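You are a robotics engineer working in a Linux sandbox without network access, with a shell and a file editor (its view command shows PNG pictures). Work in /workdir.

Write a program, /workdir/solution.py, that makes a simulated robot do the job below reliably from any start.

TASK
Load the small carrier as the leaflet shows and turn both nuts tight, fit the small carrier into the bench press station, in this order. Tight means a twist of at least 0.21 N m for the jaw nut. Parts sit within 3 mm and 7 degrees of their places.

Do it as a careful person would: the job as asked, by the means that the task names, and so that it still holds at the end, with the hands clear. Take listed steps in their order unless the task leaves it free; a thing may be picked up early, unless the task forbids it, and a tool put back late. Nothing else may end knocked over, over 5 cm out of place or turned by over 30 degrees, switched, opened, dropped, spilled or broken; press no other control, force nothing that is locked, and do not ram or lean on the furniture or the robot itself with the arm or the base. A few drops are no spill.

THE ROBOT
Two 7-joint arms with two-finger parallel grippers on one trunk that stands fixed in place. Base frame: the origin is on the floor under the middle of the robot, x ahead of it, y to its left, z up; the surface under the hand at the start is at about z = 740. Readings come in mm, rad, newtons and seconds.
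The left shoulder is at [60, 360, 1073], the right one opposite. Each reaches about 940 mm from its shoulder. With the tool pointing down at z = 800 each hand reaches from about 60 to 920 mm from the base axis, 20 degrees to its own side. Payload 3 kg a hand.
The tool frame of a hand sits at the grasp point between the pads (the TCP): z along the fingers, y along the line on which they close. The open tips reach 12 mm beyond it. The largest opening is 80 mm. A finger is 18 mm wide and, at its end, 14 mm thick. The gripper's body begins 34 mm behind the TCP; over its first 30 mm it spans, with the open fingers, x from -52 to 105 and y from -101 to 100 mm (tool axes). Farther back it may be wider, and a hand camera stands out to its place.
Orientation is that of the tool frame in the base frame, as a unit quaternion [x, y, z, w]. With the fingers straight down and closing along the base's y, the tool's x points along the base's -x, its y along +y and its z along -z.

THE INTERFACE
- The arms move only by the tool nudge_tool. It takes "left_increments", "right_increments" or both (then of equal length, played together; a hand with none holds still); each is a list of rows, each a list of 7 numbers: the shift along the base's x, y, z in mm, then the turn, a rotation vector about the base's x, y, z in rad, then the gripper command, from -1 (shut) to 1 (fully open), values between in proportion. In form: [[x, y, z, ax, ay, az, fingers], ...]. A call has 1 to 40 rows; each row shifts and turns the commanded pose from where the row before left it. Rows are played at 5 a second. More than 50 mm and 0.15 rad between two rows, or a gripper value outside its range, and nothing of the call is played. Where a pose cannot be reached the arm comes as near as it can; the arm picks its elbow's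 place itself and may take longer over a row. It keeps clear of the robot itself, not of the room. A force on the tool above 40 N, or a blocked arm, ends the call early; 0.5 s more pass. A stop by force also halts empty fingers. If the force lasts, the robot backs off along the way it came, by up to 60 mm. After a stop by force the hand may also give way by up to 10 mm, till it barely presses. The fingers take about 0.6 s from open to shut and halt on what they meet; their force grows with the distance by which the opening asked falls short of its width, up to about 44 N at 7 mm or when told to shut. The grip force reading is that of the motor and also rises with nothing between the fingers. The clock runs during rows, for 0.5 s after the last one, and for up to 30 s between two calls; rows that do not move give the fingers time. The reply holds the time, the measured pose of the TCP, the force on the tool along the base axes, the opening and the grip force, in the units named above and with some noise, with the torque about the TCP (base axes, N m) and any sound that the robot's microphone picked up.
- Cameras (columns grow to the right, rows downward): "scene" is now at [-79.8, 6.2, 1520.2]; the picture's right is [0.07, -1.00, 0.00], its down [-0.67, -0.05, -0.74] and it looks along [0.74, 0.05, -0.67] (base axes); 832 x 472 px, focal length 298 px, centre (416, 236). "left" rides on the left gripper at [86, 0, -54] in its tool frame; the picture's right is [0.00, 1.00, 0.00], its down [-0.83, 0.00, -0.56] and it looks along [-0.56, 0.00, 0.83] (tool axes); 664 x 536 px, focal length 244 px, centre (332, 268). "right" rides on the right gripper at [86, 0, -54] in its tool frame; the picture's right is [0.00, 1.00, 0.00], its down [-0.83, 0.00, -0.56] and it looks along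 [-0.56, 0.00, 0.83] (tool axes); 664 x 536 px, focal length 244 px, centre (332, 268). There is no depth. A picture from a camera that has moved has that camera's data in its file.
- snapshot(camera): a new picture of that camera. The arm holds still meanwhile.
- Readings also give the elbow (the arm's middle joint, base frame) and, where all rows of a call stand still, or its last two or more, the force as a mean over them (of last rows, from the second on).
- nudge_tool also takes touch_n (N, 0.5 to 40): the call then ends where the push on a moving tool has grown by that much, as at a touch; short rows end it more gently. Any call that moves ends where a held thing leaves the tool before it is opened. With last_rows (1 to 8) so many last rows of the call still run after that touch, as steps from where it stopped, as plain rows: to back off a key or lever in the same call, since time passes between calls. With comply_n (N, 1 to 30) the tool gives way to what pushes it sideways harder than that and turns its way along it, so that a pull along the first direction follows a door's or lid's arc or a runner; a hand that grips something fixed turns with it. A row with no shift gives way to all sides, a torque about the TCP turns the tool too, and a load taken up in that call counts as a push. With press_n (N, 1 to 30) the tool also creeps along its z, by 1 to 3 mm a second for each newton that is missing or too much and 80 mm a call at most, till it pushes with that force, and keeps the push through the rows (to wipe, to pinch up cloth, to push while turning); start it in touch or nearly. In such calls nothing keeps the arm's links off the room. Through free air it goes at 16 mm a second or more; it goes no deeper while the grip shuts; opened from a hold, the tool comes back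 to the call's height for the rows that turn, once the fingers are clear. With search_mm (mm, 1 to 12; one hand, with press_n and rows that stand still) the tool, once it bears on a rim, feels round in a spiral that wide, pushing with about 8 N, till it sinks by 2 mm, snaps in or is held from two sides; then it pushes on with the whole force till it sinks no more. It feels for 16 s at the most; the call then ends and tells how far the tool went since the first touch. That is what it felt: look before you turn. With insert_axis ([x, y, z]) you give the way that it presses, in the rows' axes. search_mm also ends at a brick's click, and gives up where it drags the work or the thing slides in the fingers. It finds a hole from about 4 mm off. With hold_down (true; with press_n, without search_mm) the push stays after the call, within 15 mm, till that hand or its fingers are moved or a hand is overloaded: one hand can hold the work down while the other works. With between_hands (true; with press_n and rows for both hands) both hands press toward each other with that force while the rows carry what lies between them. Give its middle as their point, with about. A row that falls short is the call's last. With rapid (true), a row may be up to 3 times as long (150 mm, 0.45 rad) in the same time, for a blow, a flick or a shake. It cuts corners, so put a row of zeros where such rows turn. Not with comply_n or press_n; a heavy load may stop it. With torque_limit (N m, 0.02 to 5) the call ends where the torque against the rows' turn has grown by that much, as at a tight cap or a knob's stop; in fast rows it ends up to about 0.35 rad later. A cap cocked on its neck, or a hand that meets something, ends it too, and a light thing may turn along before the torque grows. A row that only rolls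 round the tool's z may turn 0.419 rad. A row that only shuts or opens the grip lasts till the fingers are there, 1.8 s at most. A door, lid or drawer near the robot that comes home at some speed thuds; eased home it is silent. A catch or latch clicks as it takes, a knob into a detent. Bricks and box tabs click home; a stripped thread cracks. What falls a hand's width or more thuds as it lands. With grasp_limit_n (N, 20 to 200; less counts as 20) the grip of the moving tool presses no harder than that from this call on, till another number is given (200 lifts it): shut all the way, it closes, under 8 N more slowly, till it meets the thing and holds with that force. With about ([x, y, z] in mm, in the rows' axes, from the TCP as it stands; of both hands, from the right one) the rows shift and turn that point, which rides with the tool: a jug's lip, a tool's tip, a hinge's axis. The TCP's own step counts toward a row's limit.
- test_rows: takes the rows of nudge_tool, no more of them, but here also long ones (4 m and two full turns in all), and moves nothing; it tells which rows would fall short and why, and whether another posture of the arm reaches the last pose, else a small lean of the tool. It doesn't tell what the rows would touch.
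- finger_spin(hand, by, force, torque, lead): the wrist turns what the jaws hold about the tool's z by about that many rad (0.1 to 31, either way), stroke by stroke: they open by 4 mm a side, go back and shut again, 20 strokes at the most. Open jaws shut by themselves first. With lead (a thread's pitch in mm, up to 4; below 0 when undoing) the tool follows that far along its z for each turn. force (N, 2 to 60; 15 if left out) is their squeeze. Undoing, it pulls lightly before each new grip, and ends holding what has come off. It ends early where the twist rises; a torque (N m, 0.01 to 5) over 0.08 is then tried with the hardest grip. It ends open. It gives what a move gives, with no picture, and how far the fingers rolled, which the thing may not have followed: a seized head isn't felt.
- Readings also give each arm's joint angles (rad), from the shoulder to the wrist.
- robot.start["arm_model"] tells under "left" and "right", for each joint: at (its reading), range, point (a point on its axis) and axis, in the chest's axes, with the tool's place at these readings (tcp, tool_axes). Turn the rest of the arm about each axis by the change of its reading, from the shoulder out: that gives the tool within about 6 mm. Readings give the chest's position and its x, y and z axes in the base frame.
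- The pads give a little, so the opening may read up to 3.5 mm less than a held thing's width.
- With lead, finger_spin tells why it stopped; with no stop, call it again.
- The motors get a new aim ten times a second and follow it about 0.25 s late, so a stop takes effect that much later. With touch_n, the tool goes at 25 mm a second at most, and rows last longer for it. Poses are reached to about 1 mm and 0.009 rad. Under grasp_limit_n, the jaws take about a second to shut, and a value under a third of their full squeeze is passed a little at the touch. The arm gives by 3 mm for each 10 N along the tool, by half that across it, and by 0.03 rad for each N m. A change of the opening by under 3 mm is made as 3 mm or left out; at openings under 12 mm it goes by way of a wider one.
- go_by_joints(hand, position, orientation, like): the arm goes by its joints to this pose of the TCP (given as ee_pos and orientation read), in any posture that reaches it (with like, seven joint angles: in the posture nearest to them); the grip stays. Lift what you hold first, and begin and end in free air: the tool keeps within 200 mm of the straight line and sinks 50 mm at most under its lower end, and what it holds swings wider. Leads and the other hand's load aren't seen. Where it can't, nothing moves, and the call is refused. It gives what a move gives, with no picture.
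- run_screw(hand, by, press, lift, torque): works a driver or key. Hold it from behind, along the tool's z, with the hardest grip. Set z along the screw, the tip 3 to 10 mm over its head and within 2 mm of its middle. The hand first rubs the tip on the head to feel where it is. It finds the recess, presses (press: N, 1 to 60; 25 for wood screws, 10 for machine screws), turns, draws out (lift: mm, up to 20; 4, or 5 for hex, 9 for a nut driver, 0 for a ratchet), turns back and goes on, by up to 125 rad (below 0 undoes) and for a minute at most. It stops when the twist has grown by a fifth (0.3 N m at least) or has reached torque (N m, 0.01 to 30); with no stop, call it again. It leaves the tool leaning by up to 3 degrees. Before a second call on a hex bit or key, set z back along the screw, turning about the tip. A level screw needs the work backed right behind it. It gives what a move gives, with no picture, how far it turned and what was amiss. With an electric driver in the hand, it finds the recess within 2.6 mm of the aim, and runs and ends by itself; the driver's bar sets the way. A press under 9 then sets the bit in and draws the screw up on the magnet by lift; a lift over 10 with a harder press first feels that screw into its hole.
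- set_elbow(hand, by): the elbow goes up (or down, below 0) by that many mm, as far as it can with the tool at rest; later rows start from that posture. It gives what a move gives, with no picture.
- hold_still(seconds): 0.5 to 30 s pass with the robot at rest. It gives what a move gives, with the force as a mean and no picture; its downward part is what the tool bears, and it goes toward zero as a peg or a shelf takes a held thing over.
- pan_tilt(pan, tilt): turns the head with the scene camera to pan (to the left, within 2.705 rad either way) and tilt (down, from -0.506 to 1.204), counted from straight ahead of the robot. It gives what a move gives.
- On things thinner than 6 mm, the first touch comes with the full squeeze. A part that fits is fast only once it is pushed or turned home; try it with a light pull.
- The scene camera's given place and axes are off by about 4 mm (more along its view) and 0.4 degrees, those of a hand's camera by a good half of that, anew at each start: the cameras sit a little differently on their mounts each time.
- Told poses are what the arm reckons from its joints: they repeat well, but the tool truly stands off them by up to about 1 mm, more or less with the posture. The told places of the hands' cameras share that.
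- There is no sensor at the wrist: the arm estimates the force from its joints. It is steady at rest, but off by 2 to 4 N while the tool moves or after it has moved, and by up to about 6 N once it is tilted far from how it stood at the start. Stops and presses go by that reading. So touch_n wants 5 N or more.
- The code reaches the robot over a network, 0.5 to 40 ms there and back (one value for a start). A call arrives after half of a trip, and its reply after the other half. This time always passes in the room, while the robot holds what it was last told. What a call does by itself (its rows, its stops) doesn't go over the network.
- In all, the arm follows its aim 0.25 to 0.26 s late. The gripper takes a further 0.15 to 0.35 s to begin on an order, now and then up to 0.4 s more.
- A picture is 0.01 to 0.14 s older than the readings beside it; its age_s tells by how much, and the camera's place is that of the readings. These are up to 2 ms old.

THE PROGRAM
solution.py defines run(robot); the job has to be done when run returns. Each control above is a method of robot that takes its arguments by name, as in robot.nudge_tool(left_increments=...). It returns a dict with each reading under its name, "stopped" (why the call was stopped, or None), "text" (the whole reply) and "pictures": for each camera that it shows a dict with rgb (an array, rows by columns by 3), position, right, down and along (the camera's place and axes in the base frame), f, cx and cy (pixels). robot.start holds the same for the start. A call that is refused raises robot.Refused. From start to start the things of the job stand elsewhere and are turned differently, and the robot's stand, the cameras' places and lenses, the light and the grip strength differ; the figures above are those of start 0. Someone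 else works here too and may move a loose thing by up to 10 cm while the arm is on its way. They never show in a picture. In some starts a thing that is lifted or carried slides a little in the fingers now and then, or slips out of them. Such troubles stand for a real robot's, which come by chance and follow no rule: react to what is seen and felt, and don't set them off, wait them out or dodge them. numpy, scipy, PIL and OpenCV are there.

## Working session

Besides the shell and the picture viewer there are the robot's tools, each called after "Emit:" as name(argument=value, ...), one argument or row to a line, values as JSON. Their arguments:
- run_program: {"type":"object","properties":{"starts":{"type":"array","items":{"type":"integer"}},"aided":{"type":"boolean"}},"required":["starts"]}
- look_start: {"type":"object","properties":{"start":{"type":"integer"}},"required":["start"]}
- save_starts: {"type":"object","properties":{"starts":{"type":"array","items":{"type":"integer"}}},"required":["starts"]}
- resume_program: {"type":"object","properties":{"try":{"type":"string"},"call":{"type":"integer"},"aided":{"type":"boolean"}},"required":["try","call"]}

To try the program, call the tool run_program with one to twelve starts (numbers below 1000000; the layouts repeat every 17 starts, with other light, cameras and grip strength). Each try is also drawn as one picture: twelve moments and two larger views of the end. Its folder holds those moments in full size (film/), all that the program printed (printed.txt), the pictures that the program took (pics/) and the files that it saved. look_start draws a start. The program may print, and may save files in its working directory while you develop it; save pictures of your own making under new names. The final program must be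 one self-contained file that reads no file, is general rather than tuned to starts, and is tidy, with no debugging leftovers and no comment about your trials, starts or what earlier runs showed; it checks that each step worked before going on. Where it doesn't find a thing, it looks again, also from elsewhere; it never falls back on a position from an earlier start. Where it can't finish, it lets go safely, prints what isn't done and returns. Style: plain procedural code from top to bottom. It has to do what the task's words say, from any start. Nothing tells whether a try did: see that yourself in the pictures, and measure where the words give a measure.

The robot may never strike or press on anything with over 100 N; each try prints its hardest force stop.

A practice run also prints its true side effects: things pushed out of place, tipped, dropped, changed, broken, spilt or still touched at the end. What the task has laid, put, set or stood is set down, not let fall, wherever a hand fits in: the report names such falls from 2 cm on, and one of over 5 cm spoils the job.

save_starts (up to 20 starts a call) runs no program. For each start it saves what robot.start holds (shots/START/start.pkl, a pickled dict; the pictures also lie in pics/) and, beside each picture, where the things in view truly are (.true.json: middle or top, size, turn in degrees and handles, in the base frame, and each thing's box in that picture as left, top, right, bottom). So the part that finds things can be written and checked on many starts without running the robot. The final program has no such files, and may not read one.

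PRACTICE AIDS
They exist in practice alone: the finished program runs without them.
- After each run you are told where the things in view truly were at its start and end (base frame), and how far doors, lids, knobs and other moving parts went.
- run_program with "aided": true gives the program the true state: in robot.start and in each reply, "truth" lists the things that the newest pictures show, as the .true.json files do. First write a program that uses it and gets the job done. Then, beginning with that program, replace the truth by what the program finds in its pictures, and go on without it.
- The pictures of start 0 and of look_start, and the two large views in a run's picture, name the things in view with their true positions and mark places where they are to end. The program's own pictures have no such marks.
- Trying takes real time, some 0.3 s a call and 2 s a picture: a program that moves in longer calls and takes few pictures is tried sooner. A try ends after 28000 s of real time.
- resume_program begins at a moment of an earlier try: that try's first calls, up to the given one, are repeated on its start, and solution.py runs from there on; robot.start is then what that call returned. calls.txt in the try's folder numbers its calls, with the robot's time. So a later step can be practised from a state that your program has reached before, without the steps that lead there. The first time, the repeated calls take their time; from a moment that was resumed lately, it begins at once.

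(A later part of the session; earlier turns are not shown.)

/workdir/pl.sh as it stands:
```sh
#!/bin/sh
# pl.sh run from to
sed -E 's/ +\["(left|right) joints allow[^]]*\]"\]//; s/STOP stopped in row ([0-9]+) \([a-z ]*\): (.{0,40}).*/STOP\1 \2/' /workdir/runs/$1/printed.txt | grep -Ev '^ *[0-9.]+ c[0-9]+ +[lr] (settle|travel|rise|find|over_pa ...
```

Emit:
run_program(
  starts=[25,1,34,36],
  aided=true,
)

```text
start 25: the program ran to its end; ended at 207 s after 122 calls; force stops 0; side effects: sc dowel0 on the floor; picture: runs/025_start25/film.png
truly, at the start (base frame, mm): small carrier middle [677.0, 41.0, 789.0], turned -93.0 degrees; carrier dowel middle [615.0, 440.0, 757.0], turned -73.0 degrees; side plate middle [679.0, 433.0, 767.0], turned -73.0 degrees; carrier dowel middle [628.0, 396.0, 757.0], turned -73.0 degrees; side plate middle [708.0, 337.0, 767.0], turned -73.0 degrees; nylon pad middle [812.0, 356.0, 758.0], turned -73.0 degrees; finned head middle [776.0, 475.0, 781.0], turned -73.0 degrees; clamp jaw middle [873.0, -210.0, 763.0], turned -112.0 degrees; short guide middle [779.0, -102.0, 764.0], turned -112.0 degrees; guide drift middle [746.0, -183.0, 761.0], turned -112.0 degrees; short guide middle [762.0, -142.0, 764.0], turned -112.0 degrees; guide drift middle [730.0, -224.0, 761.0], turned -112.0 degrees; jaw nut middle [825.0, -148.0, 765.0], turned -112.0 degrees; jaw nut middle [795.0, -222.0, 765.0], turned -112.0 degrees; bench press station top [910.0, 90.0, 770.0], turned -90.0 degrees; jaw board middle [815.0, -187.0, 752.0], turned -112.0 degrees
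truly, at the end (base frame, mm): small carrier middle [591.0, 89.0, 789.0], turned -90.0 degrees; side plate middle [679.0, 433.0, 767.0], turned -73.0 degrees; carrier dowel middle [641.0, 122.0, 756.0], turned -81.0 degrees; side plate middle [708.0, 337.0, 767.0], turned -73.0 degrees; nylon pad middle [812.0, 356.0, 758.0], turned -73.0 degrees; finned head middle [776.0, 475.0, 781.0], turned -73.0 degrees; clamp jaw middle [873.0, -210.0, 763.0], turned -112.0 degrees; guide drift middle [746.0, -183.0, 761.0], turned -112.0 degrees; guide drift middle [730.0, -224.0, 761.0], turned -112.0 degrees; jaw nut middle [825.0, -148.0, 765.0], turned -112.0 degrees; jaw nut middle [795.0, -222.0, 765.0], turned -112.0 degrees; bench press station top [910.0, 90.0, 770.0], turned -90.0 degrees; head board middle [737.0, 398.0, 747.0], turned -73.0 degrees; carrier leaflet middle [1035.0, 501.0, 873.0], turned -84.0 degrees
9.0, 0, [743.0, 769.0])]
 175.4 c110      refine 5 dowel (642.2 278.4 742.6 y48.5 t124.1) share 0.63 | true-est [  -1.2 -156.4] z [743.0, 769.0] yaw 9.0 tilt 0
 175.4 c110      refine 5 dowel (634.8 300.9 743.3 y165.8 t81.1) share 0.52 | true-est [   6.2 -178.9] z [743.0, 769.0] yaw 9.0 tilt 0
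 175.4 c110      refine 5 dowel (645.5 265.3 743.5 y66.4 t104.6) share 0.76 | true-est [  -4.5 -143.3] z [743.0, 769.0] yaw 9.0 tilt 0
 175.4 c110      refine 5 dowel (645.8 267.7 741.9 y-5.2 t99.6) share 0.79 | true-est [  -4.8 -145.7] z [743.0, 769.0] yaw 9.0 tilt 0
 175.4 c110      refine 5 dowel (634.3 302.0 743.7 y68.7 t110.9) share 0.66 | true-est [   6.7 -180. ] z [743.0, 769.0] yaw 9.0 tilt 0
 175.4 c110      refine 5 dowel (637.0 299.5 740.6 y8.5 t108.2) share 0.81 | true-est [   4.  -177.5] z [743.0, 769.0] yaw 9.0 tilt 0
 175.4 c110      refine 5 dowel (626.8 328.2 742.8 y64.7 t105.5) share 0.74 | true-est [  14.2 -206.2] z [743.0, 769.0] yaw 9.0 tilt 0
 175.4 c110      refine 5 dowel (619.8 393.9 748.7 y118.2 t83.7) share 1.00 | true-est [  21.2 -271.9] z [743.0, 769.0] yaw 9.0 tilt 0
 175.4 c110      refine 5 dowel (621.2 394.2 746.7 y126.4 t68.1) share 0.95 | true-est [  19.8 -272.2] z [743.0, 769.0] yaw 9.0 tilt 0
 175.4 c110      refine 5 dowel (630.6 321.2 742.4 y13.1 t60.9) share 0.81 | true-est [  10.4 -199.2] z [743.0, 769.0] yaw 9.0 tilt 0
 175.4 c110      refine 5 dowel (628.3 396.6 750.6 y-7.7 t30.4) share 0.78 | true-est [  12.7 -274.6] z [743.0, 769.0] yaw 9.0 tilt 0
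 175.4 c110      refine 5 dowel (624.0 392.6 747.3 y-6.7 t12.6) share 0.81 | true-est [  17.  -270.6] z [743.0, 769.0] yaw 9.0 tilt 0
 175.4 c110      refine 5 dowel (614.6 440.0 742.8 y-176.4 t11.7) share 0.93 | true-est [  26.4 -318. ] z [743.0, 769.0] yaw 9.0 tilt 0
 175.4 c110      refine 5 dowel (614.6 440.0 742.8 y-176.3 t11.5) share 0.93 | true-est [  26.4 -318. ] z [743.0, 769.0] yaw 9.0 tilt 0
 206.1 c119      refine 3 dowel (616.2 390.2 741.8 y109.3 t83.0) share 1.00 
Traceback (most recent call last):
  File "solution.py", line 1141, in load
    elif not pick(hand, kind, *choose_grasp(hand, kind, last, seat, misses)):
                               ~~~~~~~~~~~~^^^^^^^^^^^^^^^^^^^^^^^^^^^^^^^^
  File "solution.py", line 1495, in choose_grasp
    out = _choose(hand, kind, pose, seat, skip)
  File "solution.py", line 956, in choose_grasp
    raise RuntimeError(f"a {kind} lies where the fingers can't get at it")
RuntimeError: a dowel lies where the fingers can't get at it

start 1: the program ran to its end; ended at 321 s after 171 calls; force stops 0; side effects: none; picture: runs/025_start1/film.png
truly, at the start (base frame, mm): small carrier middle [653.0, 122.0, 789.0], turned -89.0 degrees; carrier dowel middle [652.0, 483.0, 757.0], turned -105.0 degrees; side plate middle [703.0, 444.0, 767.0], turned -105.0 degrees; carrier dowel middle [640.0, 440.0, 757.0], turned -105.0 degrees; side plate middle [678.0, 347.0, 767.0], turned -105.0 degrees; nylon pad middle [777.0, 309.0, 758.0], turned -105.0 degrees; finned head middle [808.0, 429.0, 781.0], turned -105.0 degrees; clamp jaw middle [769.0, -145.0, 763.0], turned -107.0 degrees; short guide middle [667.0, -44.0, 764.0], turned -107.0 degrees; guide drift middle [641.0, -128.0, 761.0], turned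 -107.0 degrees; short guide middle [654.0, -86.0, 764.0], turned -107.0 degrees; guide drift middle [628.0, -170.0, 761.0], turned -107.0 degrees; jaw nut middle [717.0, -87.0, 765.0], turned -107.0 degrees; jaw nut middle [693.0, -163.0, 765.0], turned -107.0 degrees; bench press station top [910.0, 90.0, 770.0], turned -90.0 degrees; jaw board middle [710.0, -127.0, 752.0], turned -107.0 degrees
truly, at the end (base frame, mm): small carrier middle [590.0, 91.0, 789.0], turned -90.0 degrees; carrier dowel middle [574.0, 49.0, 746.0], turned 43.0 degrees; carrier dowel middle [640.0, 123.0, 756.0], turned -64.0 degrees; side plate middle [678.0, 347.0, 767.0], turned -105.0 degrees; nylon pad middle [777.0, 309.0, 758.0], turned -105.0 degrees; clamp jaw middle [769.0, -145.0, 763.0], turned -107.0 degrees; short guide middle [667.0, -44.0, 764.0], turned -107.0 degrees; guide drift middle [641.0, -128.0, 761.0], turned -107.0 degrees; short guide middle [654.0, -86.0, 764.0], turned -107.0 degrees; guide drift middle [628.0, -170.0, 761.0], turned -107.0 degrees; jaw nut middle [717.0, -87.0, 765.0], turned -107.0 degrees; jaw nut middle [693.0, -163.0, 765.0], turned -107.0 degrees; bench press station top [910.0, 90.0, 770.0], turned -90.0 degrees; jaw board middle [710.0, -127.0, 752.0], turned -107.0 degrees; head board middle [734.0, 384.0, 747.0], turned -105.0 degrees
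 90
 247.3 c141      refine 5 dowel (574.9 49.1 745.2 y1.3 t82.6) share 0.79 | true-est [-0.9 -0.1] z [739.0, 753.0] yaw 133.0 tilt 90
 247.3 c141      refine 5 dowel (578.0 45.4 741.3 y1.2 t50.5) share 0.61 | true-est [-4.   3.6] z [739.0, 753.0] yaw 133.0 tilt 90
 247.3 c141      refine 5 dowel (680.7 110.9 755.4 y153.8 t114.7) share 0.59 | true-est [-40.7  12.1] z [743.0, 769.0] yaw 26.0 tilt 0
 247.3 c141      refine 5 dowel (678.3 103.8 758.9 y6.7 t97.1) share 0.58 | true-est [-38.3  19.2] z [743.0, 769.0] yaw 26.0 tilt 0
 247.3 c141      refine 5 dowel (680.9 110.8 755.6 y-173.1 t98.9) share 0.62 | true-est [-40.9  12.2] z [743.0, 769.0] yaw 26.0 tilt 0
 247.3 c141      refine 5 dowel (679.5 110.9 757.2 y31.1 t123.2) share 0.62 | true-est [-39.5  12.1] z [743.0, 769.0] yaw 26.0 tilt 0
 247.3 c141      refine 5 dowel (559.5 90.6 773.1 y-21.0 t79.2) share 0.88 | true-est [ 14.5 -41.6] z [739.0, 753.0] yaw 133.0 tilt 90
 247.3 c141      refine 5 dowel (680.5 165.5 747.6 y5.7 t50.2) share 0.73 | true-est [-40.5 -42.5] z [743.0, 769.0] yaw 26.0 tilt 0
 247.3 c141      refine 5 dowel (574.8 49.1 745.4 y76.3 t83.6) share 0.79 | true-est [-0.8 -0.1] z [739.0, 753.0] yaw 133.0 tilt 90
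 247.3 c141      refine 5 dowel (575.0 49.0 745.1 y55.0 t82.3) share 0.79 | true-est [-1.  0.] z [739.0, 753.0] yaw 133.0 tilt 90
 247.3 c141      refine 5 dowel (689.4 71.6 751.2 y143.5 t85.2) share 0.47 | true-est [-49.4  51.4] z [743.0, 769.0] yaw 26.0 tilt 0
 247.3 c141      refine 5 dowel (639.5 59.4 739.9 y153.5 t1.5) share 0.88 | true-est [ 0.5 63.6] z [743.0, 769.0] yaw 26.0 tilt 0
 276.6 c150      refine 3 dowel (564.2 88.9 765.7 y-38.3 t80.2) share 0.55 | true-est [  9.8 -39.9] z [739.0, 753.0] yaw 133.0 tilt 90
 297.8 c159      refine 3 dowel (640.0 58.7 739.5 y146.5 t0.5) share 0.63 | true-est [-0.  64.3] z [743.0, 769.0] yaw 26.0 tilt 0
 319.3 c168      refine 3 dowel (573.3 48.7 745.7 y12.1 t87.3) share 0.75 | true-est [0.7 0.3] z [739.0, 753.0] yaw 133.0 tilt 90
Traceback (most recent call last):
  File "solution.py", line 1141, in load
    elif not pick(hand, kind, *choose_grasp(hand, kind, last, seat, misses)):
                               ~~~~~~~~~~~~^^^^^^^^^^^^^^^^^^^^^^^^^^^^^^^^
  File "solution.py", line 1495, in choose_grasp
    out = _choose(hand, kind, pose, seat, skip)
  File "solution.py", line 956, in choose_grasp
    raise RuntimeError(f"a {kind} lies where the fingers can't get at it")
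RuntimeError: a dowel lies where the fingers can't get at it

start 34: the program ran to its end; ended at 1773 s after 940 calls; force stops 0; side effects: none; picture: runs/025_start34/film.png
truly, at the start (base frame, mm): small carrier middle [701.0, 57.0, 789.0], turned -58.0 degrees; carrier dowel middle [657.0, 482.0, 757.0], turned -95.0 degrees; side plate middle [715.0, 452.0, 767.0], turned -95.0 degrees; carrier dowel middle [654.0, 437.0, 757.0], turned -95.0 degrees; side plate middle [707.0, 352.0, 767.0], turned -95.0 degrees; nylon pad middle [811.0, 332.0, 758.0], turned -95.0 degrees; finned head middle [821.0, 456.0, 781.0], turned -95.0 degrees; clamp jaw middle [803.0, -202.0, 763.0], turned -89.0 degrees; short guide middle [675.0, -137.0, 764.0], turned -89.0 degrees; guide drift middle [676.0, -225.0, 761.0], turned -89.0 degrees; short guide middle [675.0, -181.0, 764.0], turned -89.0 degrees; guide drift middle [676.0, -269.0, 761.0], turned -89.0 degrees; jaw nut middle [735.0, -162.0, 765.0], turned -89.0 degrees; jaw nut middle [736.0, -242.0, 765.0], turned -89.0 degrees; bench press station top [910.0, 90.0, 770.0], turned -90.0 degrees; jaw board middle [741.0, -202.0, 752.0], turned -89.0 degrees
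truly, at the end (base frame, mm): small carrier middle [583.0, 94.0, 789.0], turned -95.0 degrees; side plate middle [589.0, 94.0, 766.0], turned 85.0 degrees; nylon pad middle [632.0, 90.0, 756.0], turned -95.0 degrees; finned head middle [633.0, 89.0, 787.0], turned -95.0 degrees; clamp jaw middle [633.0, 90.0, 819.0], turned 85.0 degrees; short guide middle [675.0, -137.0, 764.0], turned -89.0 degrees; guide drift middle [676.0, -225.0, 761.0], turned -89.0 degrees; short guide middle [675.0, -181.0, 764.0], turned -89.0 degrees; guide drift middle [676.0, -269.0, 761.0], turned -89.0 degrees; jaw nut middle [627.0, 24.0, 831.0], turned -179.0 degrees; jaw nut middle [638.0, 156.0, 831.0], turned -96.0 degrees; bench press station top [910.0, 90.0, 770.0], turned -90.0 degrees; jaw board middle [741.0, -202.0, 752.0], turned -89.0 degrees; head board middle [756.0, 399.0, 747.0], turned -95.0 degrees
d_loose right left guide
1744.5 c928      truly [([675.0, -137.0, 764.0], 1.0, 0, [744.0, 784.0]), ([675.0, -181.0, 764.0], 1.0, 0, [744.0, 784.0])]
1744.5 c928      refine 5 guide (658.8 -136.3 771.3 y73.1 t67.2) share 0.57 | true-est [16.2 -0.7] z [744.0, 784.0] yaw 1.0 tilt 0
1744.5 c928      refine 5 guide (658.8 -136.3 771.3 y73.1 t67.2) share 0.57 | true-est [16.2 -0.7] z [744.0, 784.0] yaw 1.0 tilt 0
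1744.5 c928      refine 5 guide (674.8 -126.1 753.6 y6.6 t61.1) share 0.48 | true-est [  0.2 -10.9] z [744.0, 784.0] yaw 1.0 tilt 0
1744.5 c928      refine 5 guide (670.9 -126.5 750.9 y-9.9 t75.6) share 0.63 | true-est [  4.1 -10.5] z [744.0, 784.0] yaw 1.0 tilt 0
1744.5 c928      refine 5 guide (663.4 -177.8 749.8 y117.3 t65.9) share 0.58 | true-est [11.6 -3.2] z [744.0, 784.0] yaw 1.0 tilt 0
1744.5 c928      refine 5 guide (670.8 -126.6 750.7 y-12.0 t76.2) share 0.60 | true-est [  4.2 -10.4] z [744.0, 784.0] yaw 1.0 tilt 0
1744.5 c928      refine 5 guide (686.9 -127.0 750.9 y-29.2 t97.1) share 0.88 | true-est [-11.9 -10. ] z [744.0, 784.0] yaw 1.0 tilt 0
1744.5 c928      refine 5 guide (671.3 -126.2 752.0 y15.2 t72.9) share 0.62 | true-est [  3.7 -10.8] z [744.0, 784.0] yaw 1.0 tilt 0
1744.5 c928      refine 5 guide (660.3 -179.9 753.4 y81.7 t73.9) share 0.81 | true-est [14.7 -1.1] z [744.0, 784.0] yaw 1.0 tilt 0
1744.5 c928      refine 5 guide (672.1 -138.3 764.4 y-0.0 t1.5) share 0.83 | true-est [2.9 1.3] z [744.0, 784.0] yaw 1.0 tilt 0
1744.5 c928      refine 5 guide (672.1 -138.3 764.4 y-0.0 t1.5) share 0.83 | true-est [2.9 1.3] z [744.0, 784.0] yaw 1.0 tilt 0
1744.5 c928      refine 5 guide (672.5 -138.3 762.4 y-172.4 t2.9) share 0.85 | true-est [2.5 1.3] z [744.0, 784.0] yaw 1.0 tilt 0
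1744.5 c928      refine 5 guide (672.0 -138.2 761.0 y173.6 t6.0) share 0.83 | true-est [3.  1.2] z [744.0, 784.0] yaw 1.0 tilt 0
1771.8 c937      refine 3 guide (683.5 -126.7 747.0 y-29.8 t76.7) share 0.83 | true-est [ -8.5 -10.3] z [744.0, 784.0] yaw 1.0 tilt 0
Traceback (most recent call last):
  File "solution.py", line 1141, in load
    elif not pick(hand, kind, *choose_grasp(hand, kind, last, seat, misses)):
                               ~~~~~~~~~~~~^^^^^^^^^^^^^^^^^^^^^^^^^^^^^^^^
  File "solution.py", line 1495, in choose_grasp
    out = _choose(hand, kind, pose, seat, skip)
  File "solution.py", line 956, in choose_grasp
    raise RuntimeError(f"a {kind} lies where the fingers can't get at it")
RuntimeError: a guide lies where the fingers can't get at it

start 36: the program ran to its end; ended at 174 s after 109 calls; force stops 0; side effects: none; picture: runs/025_start36/film.png
truly, at the start (base frame, mm): small carrier middle [682.0, 93.0, 789.0], turned -90.0 degrees; carrier dowel middle [610.0, 397.0, 757.0], turned -85.0 degrees; side plate middle [672.0, 377.0, 767.0], turned -85.0 degrees; carrier dowel middle [614.0, 352.0, 757.0], turned -85.0 degrees; side plate middle [680.0, 277.0, 767.0], turned -85.0 degrees; nylon pad middle [786.0, 274.0, 758.0], turned -85.0 degrees; finned head middle [775.0, 397.0, 781.0], turned -85.0 degrees; clamp jaw middle [708.0, -105.0, 763.0], turned -88.0 degrees; short guide middle [579.0, -43.0, 764.0], turned -88.0 degrees; guide drift middle [582.0, -131.0, 761.0], turned -88.0 degrees; short guide middle [581.0, -87.0, 764.0], turned -88.0 degrees; guide drift middle [584.0, -175.0, 761.0], turned -88.0 degrees; jaw nut middle [640.0, -67.0, 765.0], turned -88.0 degrees; jaw nut middle [643.0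, -147.0, 765.0], turned -88.0 degrees; bench press station top [910.0, 90.0, 770.0], turned -90.0 degrees; head board middle [721.0, 330.0, 747.0], turned -85.0 degrees
truly, at the end (base frame, mm): small carrier middle [591.0, 90.0, 789.0], turned -90.0 degrees; carrier dowel middle [641.0, 58.0, 756.0], turned -90.0 degrees; side plate middle [672.0, 377.0, 767.0], turned -85.0 degrees; carrier dowel middle [641.0, 122.0, 756.0], turned -90.0 degrees; side plate middle [680.0, 277.0, 767.0], turned -85.0 degrees; nylon pad middle [662.0, 89.0, 769.0], turned -90.0 degrees; finned head middle [775.0, 397.0, 781.0], turned -85.0 degrees; clamp jaw middle [708.0, -105.0, 763.0], turned -88.0 degrees; short guide middle [579.0, -43.0, 764.0], turned -88.0 degrees; guide drift middle [582.0, -131.0, 761.0], turned -88.0 degrees; short guide middle [581.0, -87.0, 764.0], turned -88.0 degrees; guide drift middle [584.0, -175.0, 761.0], turned -88.0 degrees; jaw nut middle [640.0, -67.0, 765.0], turned -88.0 degrees; jaw nut middle [643.0, -147.0, 765.0], turned -88.0 degrees; bench press station top [910.0, 90.0, 770.0], turned -90.0 degrees; jaw board middle [646.0, -107.0, 752.0], turned -88.0 degrees
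112.1 c78 == put_on_bench left
 117.9 c82   #82 find stack (641.5 90.4 739.7 y0.1 t0.0) share 0.52 | true-est [-1.  -0.3] z [740.0, 838.0] yaw 0.0 tilt 0
 122.3 c85   #85 find stack (641.6 91.1 740.0 y0.2 t0.0) share 0.57 | true-est [-1.1 -1. ] z [740.0, 838.0] yaw 0.0 tilt 0
 128.0 c88   #88 find jaw board (646.6 -106.2 740.1 y2.3 t0.0) share 1.00 
 128.0 c88 == find_loose left nylon pad
 137.0 c97      truly [([662.0, 89.0, 769.0], 0.0, 14, [759.0, 779.0])]
 137.0 c97      refine 5 pad (661.1 90.0 770.2 y0.0 t14.1) share 0.93 | true-est [ 0.9 -1. ] z [759.0, 779.0] yaw 0.0 tilt 14
 137.0 c97      refine 5 pad (661.2 90.0 770.1 y-180.0 t14.1) share 0.93 | true-est [ 0.8 -1. ] z [759.0, 779.0] yaw 0.0 tilt 14
 137.0 c97      refine 5 pad (612.7 122.8 745.2 y1.5 t5.8) share 0.97 | true-est [ 49.3 -33.8] z [759.0, 779.0] yaw 0.0 tilt 14
 137.0 c97      refine 5 pad (612.3 122.5 746.6 y-0.2 t11.4) share 0.62 | true-est [ 49.7 -33.5] z [759.0, 779.0] yaw 0.0 tilt 14
 137.0 c97      refine 5 pad (612.9 58.5 745.2 y179.7 t3.6) share 0.89 | true-est [49.1 30.5] z [759.0, 779.0] yaw 0.0 tilt 14
 137.0 c97      refine 5 pad (629.0 16.1 740.2 y92.1 t29.3) share 0.55 | true-est [33.  72.9] z [759.0, 779.0] yaw 0.0 tilt 14
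 137.0 c97      refine 5 pad (612.0 58.2 744.4 y-1.0 t8.6) share 0.80 | true-est [50.  30.8] z [759.0, 779.0] yaw 0.0 tilt 14
 137.0 c97      refine 5 pad (661.6 90.2 769.3 y178.1 t14.3) share 0.86 | true-est [ 0.4 -1.2] z [759.0, 779.0] yaw 0.0 tilt 14
 137.0 c97      refine 5 pad (661.2 90.0 770.0 y0.0 t14.1) share 0.93 | true-est [ 0.8 -1. ] z [759.0, 779.0] yaw 0.0 tilt 14
 137.0 c97      refine 5 pad (661.1 90.0 770.4 y0.0 t14.1) share 0.93 | true-est [ 0.9 -1. ] z [759.0, 779.0] yaw 0.0 tilt 14
 137.0 c97      refine 5 pad (661.0 90.0 770.5 y-0.0 t14.1) share 0.93 | true-est [ 1. -1.] z [759.0, 779.0] yaw 0.0 tilt 14
 173.0 c106      refine 3 pad (613.4 122.9 745.3 y1.4 t2.7) share 0.80 | true-est [ 48.6 -33.9] z [759.0, 779.0] yaw 0.0 tilt 14
Traceback (most recent call last):
  File "solution.py", line 1141, in load
    elif not pick(hand, kind, *choose_grasp(hand, kind, last, seat, misses)):
                               ~~~~~~~~~~~~^^^^^^^^^^^^^^^^^^^^^^^^^^^^^^^^
  File "solution.py", line 1495, in choose_grasp
    out = _choose(hand, kind, pose, seat, skip)
  File "solution.py", line 956, in choose_grasp
    raise RuntimeError(f"a {kind} lies where the fingers can't get at it")
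RuntimeError: a pad lies where the fingers can't get at it
```

```bash
cd /workdir; for r in 025_start34; do ./pl.sh $r | grep -E '==|!!|truly|refine 3|grasp|STOP|over_part|seen_seated|see_hold' | grep -v 'tighten' | cut -c1-200; done
```

```text
  17.7 c13 == slide_carrier
  36.0 c26 == load left dowel left
  41.0 c29   #29 over_part dowel (653.4 437.5 744.1 y15.5 t0.0) share 0.87 | true-est [ 0.6 -0.5] z [744.0, 770.0] yaw -5.0 tilt 0
  50.4 c36 !! INJECTED DROP dowel [678.2, 356.4, 814.2]
  52.4 c38 == put_on_bench left
  57.4 c42 == find_loose left left dowel
  65.5 c51      truly [([657.0, 482.0, 757.0], -5.0, 0, [744.0, 770.0]), ([670.0, 385.0, 767.0], -4.0, 0, [754.0, 780.0])]
  96.9 c60      refine 3 dowel (652.6 436.5 741.4 y14.9 t6.5) share 0.36 | true-est [ 4.4 45.5] z [744.0, 770.0] yaw -5.0 tilt 0
 117.9 c69      refine 3 dowel (669.9 385.0 766.3 y-0.2 t0.7) share 0.67 | true-est [ 0.1 -0. ] z [754.0, 780.0] yaw -4.0 tilt 0
 135.7 c78   #78 see_hold dowel (640.9 123.7 762.5 y20.2 t0.1) share 0.79 | true-est [0.1 0.3] z [763.0, 789.0] yaw -13.0 tilt 0
 135.7 c78   #78 see_hold dowel (640.7 124.2 763.1 y20.2 t1.4) share 0.84 | true-est [ 0.3 -0.2] z [763.0, 789.0] yaw -13.0 tilt 0
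 140.1 c82    l insert {'touch_n': 7} [640.3 124.2 765.1] F [0.2, 0.3, 1.5] Tz 0.23 w 10.8 41.8 STOP  the force on the tool changed by as much as  
 143.8 c86   #86 seen_seated dowel (640.3 124.2 743.0 y20.3 t1.0) share 0.92 | true-est [ 0.7 -0.2] z [743.0, 769.0] yaw -13.0 tilt 0
 143.8 c86 == load right dowel left
 150.6 c89   #89 over_part dowel (657.0 481.0 744.0 y155.5 t0.0) share 0.91 | true-est [0. 1.] z [744.0, 770.0] yaw -5.0 tilt 0
 164.0 c98   #98 see_hold dowel (640.7 60.0 762.8 y160.3 t0.8) share 0.79 | true-est [0.3 0. ] z [763.0, 789.0] yaw 0.0 tilt 0
 164.0 c98   #98 see_hold dowel (640.7 60.2 762.9 y160.3 t1.7) share 0.80 | true-est [ 0.3 -0.2] z [763.0, 789.0] yaw 0.0 tilt 0
 168.2 c102    l insert {'touch_n': 7} [641.   60.3 765.8] F [-0.2, 0.2, 0.8] Tz 0.08 w 10.8 42.0 STOP  the force on the tool changed by as much as  
 171.7 c106   #106 seen_seated dowel (640.7 59.6 743.5 y160.4 t1.1) share 0.86 | true-est [0.3 0.4] z [743.0, 769.0] yaw 1.0 tilt 0
 171.7 c106 == load nylon pad left
 179.3 c109   #109 over_part pad (811.1 332.9 754.5 y-4.3 t0.0) share 0.97 | true-est [-0.1 -0.9] z [754.0, 762.0] yaw -5.0 tilt 0
 188.5 c116 !! INJECTED DROP pad [790.6, 235.9, 779.5]
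 191.1 c118 == put_on_bench left
 202.4 c125 == find_loose left nylon pad
 211.2 c134      truly [([798.0, 269.0, 758.0], -3.0, 17, [740.0, 776.0])]
 248.2 c143      refine 3 pad (797.9 268.9 757.4 y-3.1 t16.5) share 0.91 | true-est [0.1 0.1] z [740.0, 776.0] yaw -3.0 tilt 17
 266.2 c152   #152 see_hold pad (640.7 93.5 780.7 y0.6 t0.7) share 0.90 | true-est [ 0.3 -0.5] z [780.0, 789.0] yaw 1.0 tilt 0
 266.2 c152   #152 see_hold pad (640.7 93.8 780.9 y0.7 t0.9) share 0.92 | true-est [ 0.3 -0.8] z [780.0, 789.0] yaw 1.0 tilt 0
 271.2 c156    l insert {'touch_n': 7} [640.2  97.5 771.3] F [-0.9, 0.2, 0.0] Tz 0.13 w 51.1 41.6 STOP  the force on the tool changed by as much as  
 275.6 c161   #161 seen_seated pad (640.2 93.5 753.1 y0.4 t0.4) share 0.86 | true-est [-0.2 -0.5] z [752.0, 760.0] yaw 0.0 tilt 0
 275.6 c161 == load far side plate left
 280.4 c164   #164 over_part side plate (707.2 353.0 744.0 y-4.3 t0.0) share 0.88 | true-est [-0.2 -1. ] z [744.0, 790.0] yaw -5.0 tilt 0
 290.8 c173   #173 see_hold side plate (684.5 92.4 769.9 y0.7 t0.5) share 0.85 | true-est [ 0.5 -0.4] z [770.0, 816.0] yaw 1.0 tilt 0
 290.8 c173   #173 see_hold side plate (684.5 91.0 769.3 y0.5 t0.8) share 0.92 | true-est [0.5 1. ] z [770.0, 816.0] yaw 1.0 tilt 0
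 295.7 c177    l insert {'touch_n': 7} [684.3  93.5 783.6] F [-0.4, -0.6, 1.4] Tz 0.13 w 4.5 42.0 STOP  the force on the tool changed by as much as  
 299.1 c181   #181 seen_seated side plate (684.7 92.8 743.3 y0.9 t0.6) share 0.92 | true-est [-0.7 -0.8] z [743.0, 789.0] yaw 1.0 tilt 0
 299.1 c181 == load near side plate left
 304.6 c184   #184 over_part side plate (715.1 452.5 744.0 y-4.5 t0.0) share 0.92 | true-est [-0.1 -0.5] z [744.0, 790.0] yaw -5.0 tilt 0
 314.4 c191 !! INJECTED DROP side plate [633.1, 300.9, 807.4]
 316.4 c193 == put_on_bench left
 328.4 c200 == find_loose left near side plate
 337.5 c209      truly [([627.0, 333.0, 756.0], 0.0, 90, [754.0, 759.0]), ([684.0, 92.0, 766.0], 1.0, 0, [743.0, 789.0])]
 375.9 c218      refine 3 side plate (626.7 333.6 755.8 y-180.0 t89.5) share 0.83 | true-est [ 0.3 -0.6] z [754.0, 759.0] yaw 0.0 tilt 90
 375.9 c218      grasp [ 632.7  333.6  766.6    0.1    0.  -179.9] in part [-10.9   0.   17.1] z [ 1.  0. -0.] y [ 0.  1. -0.] w 50.0 skip 0
 389.9 c222 == put_on_bench left
 396.1 c227   #227 see_hold side plate (561.3 364.0 756.6 y-89.9 t89.9) share 0.77 | true-est [ -0.3 -23. ] z [755.0, 760.0] yaw 90.0 tilt 90
 396.1 c227   #227 see_hold side plate (561.2 363.6 756.2 y-90.1 t89.6) share 0.79 | true-est [ -0.2 -22.6] z [755.0, 760.0] yaw 90.0 tilt 90
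 399.9 c231    l let_go {'touch_n': 6} [561.2 347.2 752.8] F [-1.5, -0.2, 4.6] Tz 0.16 w 49.0 42.2 STOP  the force on the tool changed by as much as  
 407.0 c236 == find_loose left near side plate
 415.8 c245      truly [([561.0, 342.0, 742.0], 89.0, 90, [740.0, 745.0]), ([684.0, 92.0, 766.0], 1.0, 0, [743.0, 789.0])]
 450.5 c254      refine 3 side plate (561.2 341.8 742.0 y-90.2 t89.8) share 0.80 | true-est [-0.2  0.2] z [740.0, 745.0] yaw 89.0 tilt 90
 450.5 c254      grasp [ 561.2  347.8  752.7   -0.2    0.  -180.4] in part [-10.7   0.   17. ] z [ 1. -0. -0.] y [ 0. -0.  1.] w 34.0 skip 0
 462.9 c257    l pick {'touch_n': 8} [562.  348.1 756.9] F [-1.3, 0.1, 2.7] Tz 0.07 w 51.1 0.3 STOP  the force on the tool changed by as much as  
 471.1 c261 == find_loose left near side plate
 481.5 c270      truly [([561.0, 342.0, 742.0], 89.0, 90, [740.0, 745.0]), ([684.0, 92.0, 766.0], 1.0, 0, [743.0, 789.0])]
 520.8 c279      refine 3 side plate (561.1 341.8 742.0 y-90.6 t89.9) share 0.85 | true-est [-0.1  0.2] z [740.0, 745.0] yaw 89.0 tilt 90
 520.8 c279      grasp [ 561.1  347.8  752.7   -0.1    0.  -180.5] in part [-10.7  -0.   17. ] z [ 1.  0. -0.] y [ 0. -0.  1.] w 34.0 skip 1
 532.8 c282    l pick {'touch_n': 8} [561.3 348.4 757.2] F [0.0, 1.3, 2.3] Tz 0.09 w 51.1 0.0 STOP  the force on the tool changed by as much as  
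 541.1 c286 == find_loose left near side plate
 550.6 c295      truly [([562.0, 342.0, 742.0], 89.0, 90, [740.0, 745.0]), ([684.0, 92.0, 766.0], 1.0, 0, [743.0, 789.0])]
 590.6 c304      refine 3 side plate (561.6 341.9 742.1 y-90.5 t89.7) share 0.85 | true-est [0.4 0.1] z [740.0, 745.0] yaw 89.0 tilt 90
 590.6 c304      grasp [ 561.6  347.9  752.8   -0.3    0.  -180.4] in part [-10.7  -0.   17. ] z [1. 0. 0.] y [0. 0. 1.] w 34.0 skip 2
 602.9 c307    l pick {'touch_n': 8} [561.6 348.3 757. ] F [-1.0, 1.1, 3.4] Tz -0.02 w 50.8 0.0 STOP  the force on the tool changed by as much as  
 611.2 c311 == find_loose left near side plate
 620.9 c320      truly [([562.0, 342.0, 742.0], 89.0, 90, [740.0, 745.0]), ([684.0, 92.0, 766.0], 1.0, 0, [743.0, 789.0])]
 659.4 c329      refine 3 side plate (561.6 341.9 742.2 y-90.4 t89.7) share 0.84 | true-est [0.4 0.1] z [740.0, 745.0] yaw 89.0 tilt 90
 659.4 c329      grasp [561.6 347.9 752.8  -0.3   0.   -0.3] in part [-10.7  -0.   17. ] z [ 1.  0. -0.] y [ 0.  0. -1.] w 34.0 skip 3
 667.1 c332    l pick {'touch_n': 8} [561.7 347.9 757.3] F [0.4, 1.2, 1.1] Tz 0.18 w 51.1 0.1 STOP  the force on the tool changed by as much as  
 671.9 c336 == find_loose left near side plate
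 680.8 c345      truly [([562.0, 342.0, 742.0], 89.0, 90, [740.0, 745.0]), ([684.0, 92.0, 766.0], 1.0, 0, [743.0, 789.0])]
 719.0 c354      refine 3 side plate (561.7 341.9 742.2 y-90.3 t89.9) share 0.85 | true-est [0.3 0.1] z [740.0, 745.0] yaw 89.0 tilt 90
 719.0 c354      grasp [561.7 342.9 752.6   0.    0.  -90.3] in part [-10.4   0.   22. ] z [ 1.  0. -0.] y [0. 1. 0.] w 50.0 skip 4
 730.8 c358 == put_on_bench left
 732.7 c361   #361 see_hold side plate (560.3 363.6 756.1 y-90.7 t89.8) share 0.73 | true-est [ -0.3 -22.6] z [754.0, 759.0] yaw 90.0 tilt 90
 732.7 c361   #361 see_hold side plate (560.4 363.2 755.6 y-90.9 t89.5) share 0.73 | true-est [ -0.4 -22.2] z [754.0, 759.0] yaw 90.0 tilt 90
 736.7 c365    l let_go {'touch_n': 6} [561.2 341.5 753.6] F [-0.5, 1.1, 2.1] Tz 0.26 w 49.0 41.9 STOP  the force on the tool changed by as much as  
 744.1 c370 == find_loose left near side plate
 753.5 c379      truly [([561.0, 340.0, 742.0], 90.0, 90, [740.0, 745.0]), ([684.0, 92.0, 766.0], 1.0, 0, [743.0, 789.0])]
 793.9 c388      refine 3 side plate (560.7 340.3 742.1 y-89.9 t89.7) share 0.83 | true-est [ 0.3 -0.3] z [740.0, 745.0] yaw 90.0 tilt 90
 793.9 c388      grasp [560.7 346.3 752.8  -0.    0.2 -89.7] in part [-10.7  -0.   17.1] z [ 1. -0. -0.] y [-0.  1.  0.] w 50.0 skip 0
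 805.3 c392 == put_on_bench left
 807.2 c395   #395 see_hold side plate (561.3 363.9 756.7 y-89.4 t89.9) share 0.74 | true-est [ -0.3 -22.9] z [754.0, 760.0] yaw 90.0 tilt 90
 807.2 c395   #395 see_hold side plate (561.1 362.7 755.7 y-89.2 t89.2) share 0.74 | true-est [ -0.1 -21.7] z [754.0, 760.0] yaw 90.0 tilt 90
 818.0 c404 == find_loose left near side plate
 826.6 c413      truly [([560.0, 340.0, 742.0], 90.0, 90, [740.0, 745.0]), ([684.0, 92.0, 766.0], 1.0, 0, [743.0, 789.0])]
 865.0 c422      refine 3 side plate (560.1 340.4 742.2 y-89.6 t89.9) share 0.84 | true-est [-0.1 -0.4] z [740.0, 745.0] yaw 90.0 tilt 90
 865.0 c422      grasp [ 560.   346.4  752.6   -0.1   -0.  -179.6] in part [-10.5  -0.   17. ] z [ 1.  0. -0.] y [-0.  0.  1.] w 34.0 skip 0
 877.1 c425    l pick {'touch_n': 8} [560.4 346.9 756.8] F [-1.0, -0.2, 2.2] Tz 0.13 w 51.1 0.5 STOP  the force on the tool changed by as much as  
 885.4 c429 == find_loose left near side plate
 895.7 c438      truly [([561.0, 340.0, 742.0], 90.0, 90, [740.0, 745.0]), ([684.0, 92.0, 766.0], 1.0, 0, [743.0, 789.0])]
 933.5 c447      refine 3 side plate (560.6 339.9 742.4 y-90.0 t89.7) share 0.81 | true-est [0.4 0.1] z [740.0, 745.0] yaw 90.0 tilt 90
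 933.5 c447      grasp [560.6 345.9 752.8  -0.    0.2 -89.7] in part [-10.4   0.   17.1] z [ 1.  0. -0.] y [-0.  1. -0.] w 50.0 skip 1
 945.5 c451 == put_on_bench left
 947.4 c454   #454 see_hold side plate (560.3 363.7 756.2 y-90.3 t90.5) share 0.76 | true-est [ -0.3 -22.7] z [754.0, 759.0] yaw 90.0 tilt 90
 947.4 c454   #454 see_hold side plate (560.2 362.8 755.4 y-89.9 t90.1) share 0.78 | true-est [ -0.2 -21.8] z [754.0, 759.0] yaw 90.0 tilt 90
 958.2 c463 == find_loose left near side plate
 967.0 c472      truly [([561.0, 341.0, 742.0], 90.0, 90, [740.0, 745.0]), ([684.0, 92.0, 766.0], 1.0, 0, [743.0, 789.0])]
1004.0 c481      refine 3 side plate (560.8 341.5 742.3 y-90.1 t89.6) share 0.81 | true-est [ 0.2 -0.5] z [740.0, 745.0] yaw 90.0 tilt 90
1004.0 c481      grasp [560.8 340.1 756.   52.    0.1 -90. ] in part [-13.6   0.   24.5] z [ 0.6  0.  -0.8] y [-0.  1. -0.] w 50.0 skip 0
1015.6 c485 == put_on_bench left
1024.5 c490   #490 see_hold side plate (560.4 341.4 754.2 y40.1 t0.1) share 0.72 | true-est [-0.4 -0.4] z [754.0, 800.0] yaw 220.0 tilt 1
1024.5 c490   #490 see_hold side plate (559.8 341.0 754.2 y40.0 t1.4) share 0.71 | true-est [0.2 0. ] z [754.0, 800.0] yaw 220.0 tilt 1
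1028.4 c494    l let_go {'touch_n': 6} [550.8 332.8 764.6] F [-2.2, 0.0, 2.1] Tz 0.2 w 49.0 41.5 STOP  the force on the tool changed by as much as  
1035.0 c499 == find_loose left near side plate
1043.9 c508      truly [([561.0, 341.0, 763.0], 220.0, 0, [740.0, 786.0]), ([684.0, 92.0, 766.0], 1.0, 0, [743.0, 789.0])]
1081.5 c517      refine 3 side plate (560.7 341.2 762.8 y40.8 t0.0) share 0.69 | true-est [ 0.3 -0.2] z [740.0, 786.0] yaw 220.0 tilt 0
1097.0 c526   #526 see_hold side plate (595.5 91.7 769.8 y-0.1 t0.7) share 0.89 | true-est [0.5 0.3] z [770.0, 816.0] yaw 180.0 tilt 0
1097.0 c526   #526 see_hold side plate (595.4 90.6 769.5 y-0.2 t1.3) share 0.92 | true-est [0.6 1.4] z [770.0, 816.0] yaw 180.0 tilt 0
1105.8 c534   #534 seen_seated side plate (596.8 92.6 743.6 y0.5 t0.8) share 0.90 | true-est [ 0.2 -0.6] z [743.0, 789.0] yaw 180.0 tilt 0
1105.8 c534 == load finned head left
1111.6 c537   #537 over_part head (820.9 456.6 754.5 y-4.4 t0.0) share 0.91 | true-est [ 0.1 -0.6] z [754.0, 808.0] yaw -5.0 tilt 0
1124.8 c546   #546 see_hold head (640.9 92.5 799.7 y0.6 t0.1) share 0.78 | true-est [ 0.1 -0.5] z [799.0, 854.0] yaw 0.0 tilt 0
1124.8 c546   #546 see_hold head (640.9 92.4 799.9 y0.6 t0.1) share 0.81 | true-est [ 0.1 -0.4] z [799.0, 854.0] yaw 0.0 tilt 0
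1130.6 c550    l insert {'touch_n': 7} [641.3  92.5 810.6] F [-0.5, 0.3, -4.4] Tz 0.05 w 45.8 42.2 STOP  the force on the tool changed by as much as  
1134.3 c554   #554 seen_seated head (641.2 92.3 760.4 y0.9 t0.2) share 0.83 | true-est [-0.2 -1.3] z [760.0, 814.0] yaw 1.0 tilt 0
1134.3 c554 == load clamp jaw right
1142.7 c558   #558 over_part jaw (802.7 -202.5 757.5 y-179.5 t0.1) share 0.98 | true-est [0.3 0.5] z [758.0, 768.0] yaw 1.0 tilt 0
1152.1 c565 !! INJECTED DROP jaw [717.1, -44.4, 809.3]
1154.1 c567 == put_on_bench right
1166.3 c574 == find_loose right clamp jaw
1175.1 c583      truly [([738.0, -82.0, 762.0], 2.0, 13, [740.0, 785.0])]
1215.8 c592      refine 3 jaw (737.9 -82.8 761.7 y2.1 t12.6) share 0.93 | true-est [0.1 0.8] z [740.0, 785.0] yaw 2.0 tilt 13
1239.2 c602   #602 see_hold jaw (639.9 90.1 849.1 y-179.5 t0.5) share 0.94 | true-est [-0.9  0.9] z [849.0, 860.0] yaw 181.0 tilt 0
1239.2 c602   #602 see_hold jaw (639.9 90.1 849.1 y-179.5 t0.5) share 0.94 | true-est [-0.9  0.9] z [849.0, 860.0] yaw 181.0 tilt 0
1241.6 c605   #605 see_hold jaw (635.9 91.0 849.6 y176.3 t0.2) share 0.95 | true-est [-0.9  1. ] z [850.0, 860.0] yaw 176.0 tilt 0
1241.6 c605   #605 see_hold jaw (635.9 91.0 849.6 y176.3 t0.2) share 0.95 | true-est [-0.9  1. ] z [850.0, 860.0] yaw 176.0 tilt 0
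1250.6 c613   #613 seen_seated jaw (635.1 91.1 813.7 y176.4 t0.4) share 0.94 | true-est [-0.1  0.9] z [814.0, 824.0] yaw 177.0 tilt 0
1250.6 c613 == load left nut right
1255.9 c616   #616 over_part nut (736.2 -243.8 757.9 y-179.5 t0.0) share 0.98 | true-est [-0.2  1.8] z [758.0, 773.0] yaw 1.0 tilt 0
1265.8 c623 !! INJECTED DROP nut [695.2, -74.6, 808.6]
1267.8 c625 == put_on_bench right
1280.3 c632 == find_loose right left nut
1289.3 c641      truly [([735.0, -163.0, 765.0], 0.0, 0, [758.0, 773.0]), ([704.0, -112.0, 765.0], -1.0, 0, [758.0, 773.0])]
1327.0 c650      refine 3 nut (704.8 -112.9 764.2 y119.4 t0.7) share 0.92 | true-est [-0.8  0.9] z [758.0, 773.0] yaw -1.0 tilt 0
1345.5 c659   #659 see_hold nut (638.2 158.2 849.8 y176.4 t0.4) share 0.88 | true-est [-1.2 -0.2] z [850.0, 866.0] yaw 56.0 tilt 1
1345.5 c659   #659 see_hold nut (638.2 157.9 849.9 y176.4 t0.6) share 0.89 | true-est [-1.2  0.1] z [850.0, 866.0] yaw 56.0 tilt 1
1353.5 c667   #667 seen_seated nut (639.3 156.5 831.3 y176.3 t0.4) share 0.95 | true-est [-0.3  1.5] z [831.0, 846.0] yaw 56.0 tilt 0
1353.5 c667 == load right nut right
1358.3 c670   #670 over_part nut (735.4 -164.1 757.9 y-179.4 t0.0) share 0.97 | true-est [-0.4  1.1] z [758.0, 773.0] yaw 0.0 tilt 0
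1368.9 c679   #679 see_hold nut (630.5 25.6 849.6 y176.1 t0.3) share 0.91 | true-est [-0.5  1.4] z [850.0, 865.0] yaw -5.0 tilt 0
1368.9 c679   #679 see_hold nut (630.5 25.9 849.3 y176.1 t0.4) share 0.90 | true-est [-0.5  1.1] z [850.0, 865.0] yaw -5.0 tilt 0
1373.6 c683    r insert {'touch_n': 7} [631.   24.7 845.4] F [-1.0, -2.4, -1.2] Tz 0.13 w 29.0 42.1 STOP  the force on the tool changed by as much as  
1377.2 c687   #687 seen_seated nut (631.0 24.4 831.4 y176.2 t0.6) share 0.93 | true-est [-0.   1.6] z [831.0, 846.0] yaw -5.0 tilt 0
1377.2 c687 == slide_carrier
1391.1 c694 == run_down left nut
1472.5 c739 == run_down right nut
1712.5 c903 == load left guide right
1721.3 c907   #907 over_part guide (675.1 -138.7 744.0 y-179.4 t0.0) share 0.89 | true-est [-0.1  1.7] z [744.0, 784.0] yaw 1.0 tilt 0
1728.7 c913 !! INJECTED DROP guide [674.6, -138.4, 800.9]
1730.8 c915 == put_on_bench right
1736.4 c919 == find_loose right left guide
1744.5 c928      truly [([675.0, -137.0, 764.0], 1.0, 0, [744.0, 784.0]), ([675.0, -181.0, 764.0], 1.0, 0, [744.0, 784.0])]
1771.8 c937      refine 3 guide (683.5 -126.7 747.0 y-29.8 t76.7) share 0.83 | true-est [ -8.5 -10.3] z [744.0, 784.0] yaw 1.0 tilt 0
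    elif not pick(hand, kind, *choose_grasp(hand, kind, last, seat, misses)):
  File "solution.py", line 1495, in choose_grasp
  File "solution.py", line 956, in choose_grasp
```

```bash
cd /workdir && for r in 022_start1 022_start18 022_start20 022_start21 022_start25 022_start32; do echo "== $r"; cut -c1-230 runs/$r/printed.txt | head -20; done; ./pl.sh 025_start25 | grep -E '!!|truly|==' | cut -c1-200;  ./pl.sh 025_start1 | grep -E '!!|truly|==' | cut -c1-200; ./pl.sh 025_start36 | grep -E '!!|truly|==|STOP' | cut -c1-200; ./pl.sh 025_start34 563 606 | grep -v 'refine 5'
```

```text
== 022_start1
done 13
 287.2 c0 RETURNED
== 022_start18
lift 6 leg 0 t 130 slid 9.1 tilt 12 w 5.3 0.0 
lift 13 leg 0 t 268 slid 9.2 tilt 13 w 4.7 36.1 
done 13
 284.8 c0 RETURNED
== 022_start20
lift 8 leg 2 t 171 slid 44.8 tilt 36 w 0.0 33.4 STOP
lost {'name': 'side plate', 'centre': [679.0, 307.0, 772.0], 'size': [50.0, 5.0, 46.0], 'yaw': -99.0, 'tilt': 36, 'foot_top_z': [750.0, 793.0]}
 172.3 c0 RETURNED
== 022_start21
lift 1 leg 11 t 42 slid 9.1 tilt 0 w 4.6 41.5 
lift 9 leg 1 t 184 slid 25.8 tilt 1 w 4.6 39.8 
done 13
 274.8 c0 RETURNED
== 022_start25
done 13
 281.7 c0 RETURNED
== 022_start32
lift 6 leg 4 t 136 slid 142.2 tilt 90 w 0.0 28.7 STOP
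lost {'name': 'side plate', 'centre': [655.0, 358.0, 756.0], 'size': [50.0, 5.0, 46.0], 'yaw': -169.0, 'tilt': 90, 'foot_top_z': [754.0, 759.0]}
 137.3 c0 RETURNED
  17.4 c13 == slide_carrier
  37.1 c26 == load left dowel left
  49.0 c35 !! INJECTED DROP dowel [626.4, 396.4, 787.9]
  51.1 c37 == put_on_bench left
  55.9 c41 == find_loose left left dowel
  64.4 c50      truly [([615.0, 440.0, 757.0], 17.0, 0, [744.0, 770.0]), ([628.0, 397.0, 757.0], 19.0, 0, [744.0, 770.0])]
 143.0 c85 == load right dowel left
 159.2 c95 !! INJECTED DROP dowel [580.3, 315.1, 788.0]
 161.2 c97 == put_on_bench left
 166.6 c101 == find_loose left right dowel
 175.4 c110      truly [([641.0, 122.0, 756.0], 9.0, 0, [743.0, 769.0])]
  17.9 c13 == slide_carrier
  34.6 c26 == load left dowel left
  49.7 c36 !! INJECTED DROP dowel [583.6, 275.7, 788.0]
  51.8 c38 == put_on_bench left
  62.6 c45 == find_loose left left dowel
  71.7 c54      truly [([652.0, 483.0, 757.0], -15.0, 0, [744.0, 770.0]), ([582.0, 273.0, 753.0], -11.0, 0, [740.0, 766.0])]
 128.7 c80 == load right dowel left
 147.9 c90 !! INJECTED DROP dowel [579.6, 74.4, 816.1]
 150.0 c92 == put_on_bench left
 155.2 c96 == find_loose left right dowel
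 164.1 c105      truly [([574.0, 49.0, 746.0], 133.0, 90, [739.0, 753.0]), ([640.0, 123.0, 756.0], 26.0, 0, [743.0, 769.0])]
 247.3 c141      truly [([574.0, 49.0, 746.0], 133.0, 90, [739.0, 753.0]), ([640.0, 123.0, 756.0], 26.0, 0, [743.0, 769.0])]
  18.2 c13 == slide_carrier
  37.0 c26 == load left dowel left
  58.9 c42    l insert {'touch_n': 7} [641.  122.8 766.7] F [-0.4, 0.9, 2.0] Tz 0.17 w 10.9 40.9 STOP  the force on the tool changed by as much as  
  62.6 c46 == load right dowel left
  86.8 c62    l insert {'touch_n': 7} [640.6  58.1 766. ] F [-1.5, -1.3, 0.2] Tz 0.17 w 10.6 41.3 STOP  the force on the tool changed by as much as  
  90.3 c66 == load nylon pad left
 109.5 c76 !! INJECTED DROP pad [640.6, 95.8, 794.1]
 112.1 c78 == put_on_bench left
 128.0 c88 == find_loose left nylon pad
 137.0 c97      truly [([662.0, 89.0, 769.0], 0.0, 14, [759.0, 779.0])]
1152.1 c565 !! INJECTED DROP jaw [717.1, -44.4, 809.3]
1154.1 c567    r play {} [717.2 -44.4 829.2] F [-1.6, -1.1, -3.2] Tz 0.06 w 0.0 32.1  
1154.1 c567 == put_on_bench right
1159.8 c571   #571 find stack (640.0 91.5 739.8 y0.1 t0.1) share 0.87 | true-est [0.4 0.7] z [740.0, 838.0] yaw 0.0 tilt 0
1166.3 c574   #574 find jaw board (739.2 -203.0 739.5 y0.5 t0.0) share 0.93 
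1166.3 c574 == find_loose right clamp jaw
1175.1 c583      truly [([738.0, -82.0, 762.0], 2.0, 13, [740.0, 785.0])]
1215.8 c592      refine 3 jaw (737.9 -82.8 761.7 y2.1 t12.6) share 0.93 | true-est [0.1 0.8] z [740.0, 785.0] yaw 2.0 tilt 13
1228.5 c596    r pick {'touch_n': 8} [738.1 -81.1 769.6] F [0.2, -1.8, 0.0] Tz 0.03 w 52.8 0.1  
1230.1 c597    r pick {} [738.3 -80.8 769.6] F [0.6, -0.8, -0.1] Tz 0.03 w 35.7 42.2  
1235.3 c599    r carry {} [751.4  39.1 796.6] F [-0.4, -2.0, -1.2] Tz 0.07 w 35.7 42.0  ['right hand out of reach, approached as far as the arm can: row 17 (row 17: the arm is
1239.2 c602   #602 see_hold jaw (639.9 90.1 849.1 y-179.5 t0.5) share 0.94 | true-est [-0.9  0.9] z [849.0, 860.0] yaw 181.0 tilt 0
1239.2 c602   #602 see_hold jaw (639.9 90.1 849.1 y-179.5 t0.5) share 0.94 | true-est [-0.9  0.9] z [849.0, 860.0] yaw 181.0 tilt 0
1239.2 c602   #602 follow_carrier stack (635.4 91.3 739.6 y-3.5 t0.0) share 0.73 | true-est [-1.   0.7] z [740.0, 838.0] yaw -4.0 tilt 0
1241.6 c605   #605 see_hold jaw (635.9 91.0 849.6 y176.3 t0.2) share 0.95 | true-est [-0.9  1. ] z [850.0, 860.0] yaw 176.0 tilt 0
1241.6 c605   #605 see_hold jaw (635.9 91.0 849.6 y176.3 t0.2) share 0.95 | true-est [-0.9  1. ] z [850.0, 860.0] yaw 176.0 tilt 0
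1241.6 c605   #605 follow_carrier stack (635.6 91.0 739.6 y-3.8 t0.0) share 0.76 | true-est [-1.1  0.7] z [740.0, 838.0] yaw -4.0 tilt 0
Traceback (most recent call last):
  File "solution.py", line 1141, in load
    elif not pick(hand, kind, *choose_grasp(hand, kind, last, seat, misses)):
                               ~~~~~~~~~~~~^^^^^^^^^^^^^^^^^^^^^^^^^^^^^^^^
  File "solution.py", line 1495, in choose_grasp
    out = _choose(hand, kind, pose, seat, skip)
  File "solution.py", line 956, in choose_grasp
    raise RuntimeError(f"a {kind} lies where the fingers can't get at it")
RuntimeError: a guide lies where the fingers can't get at it
```

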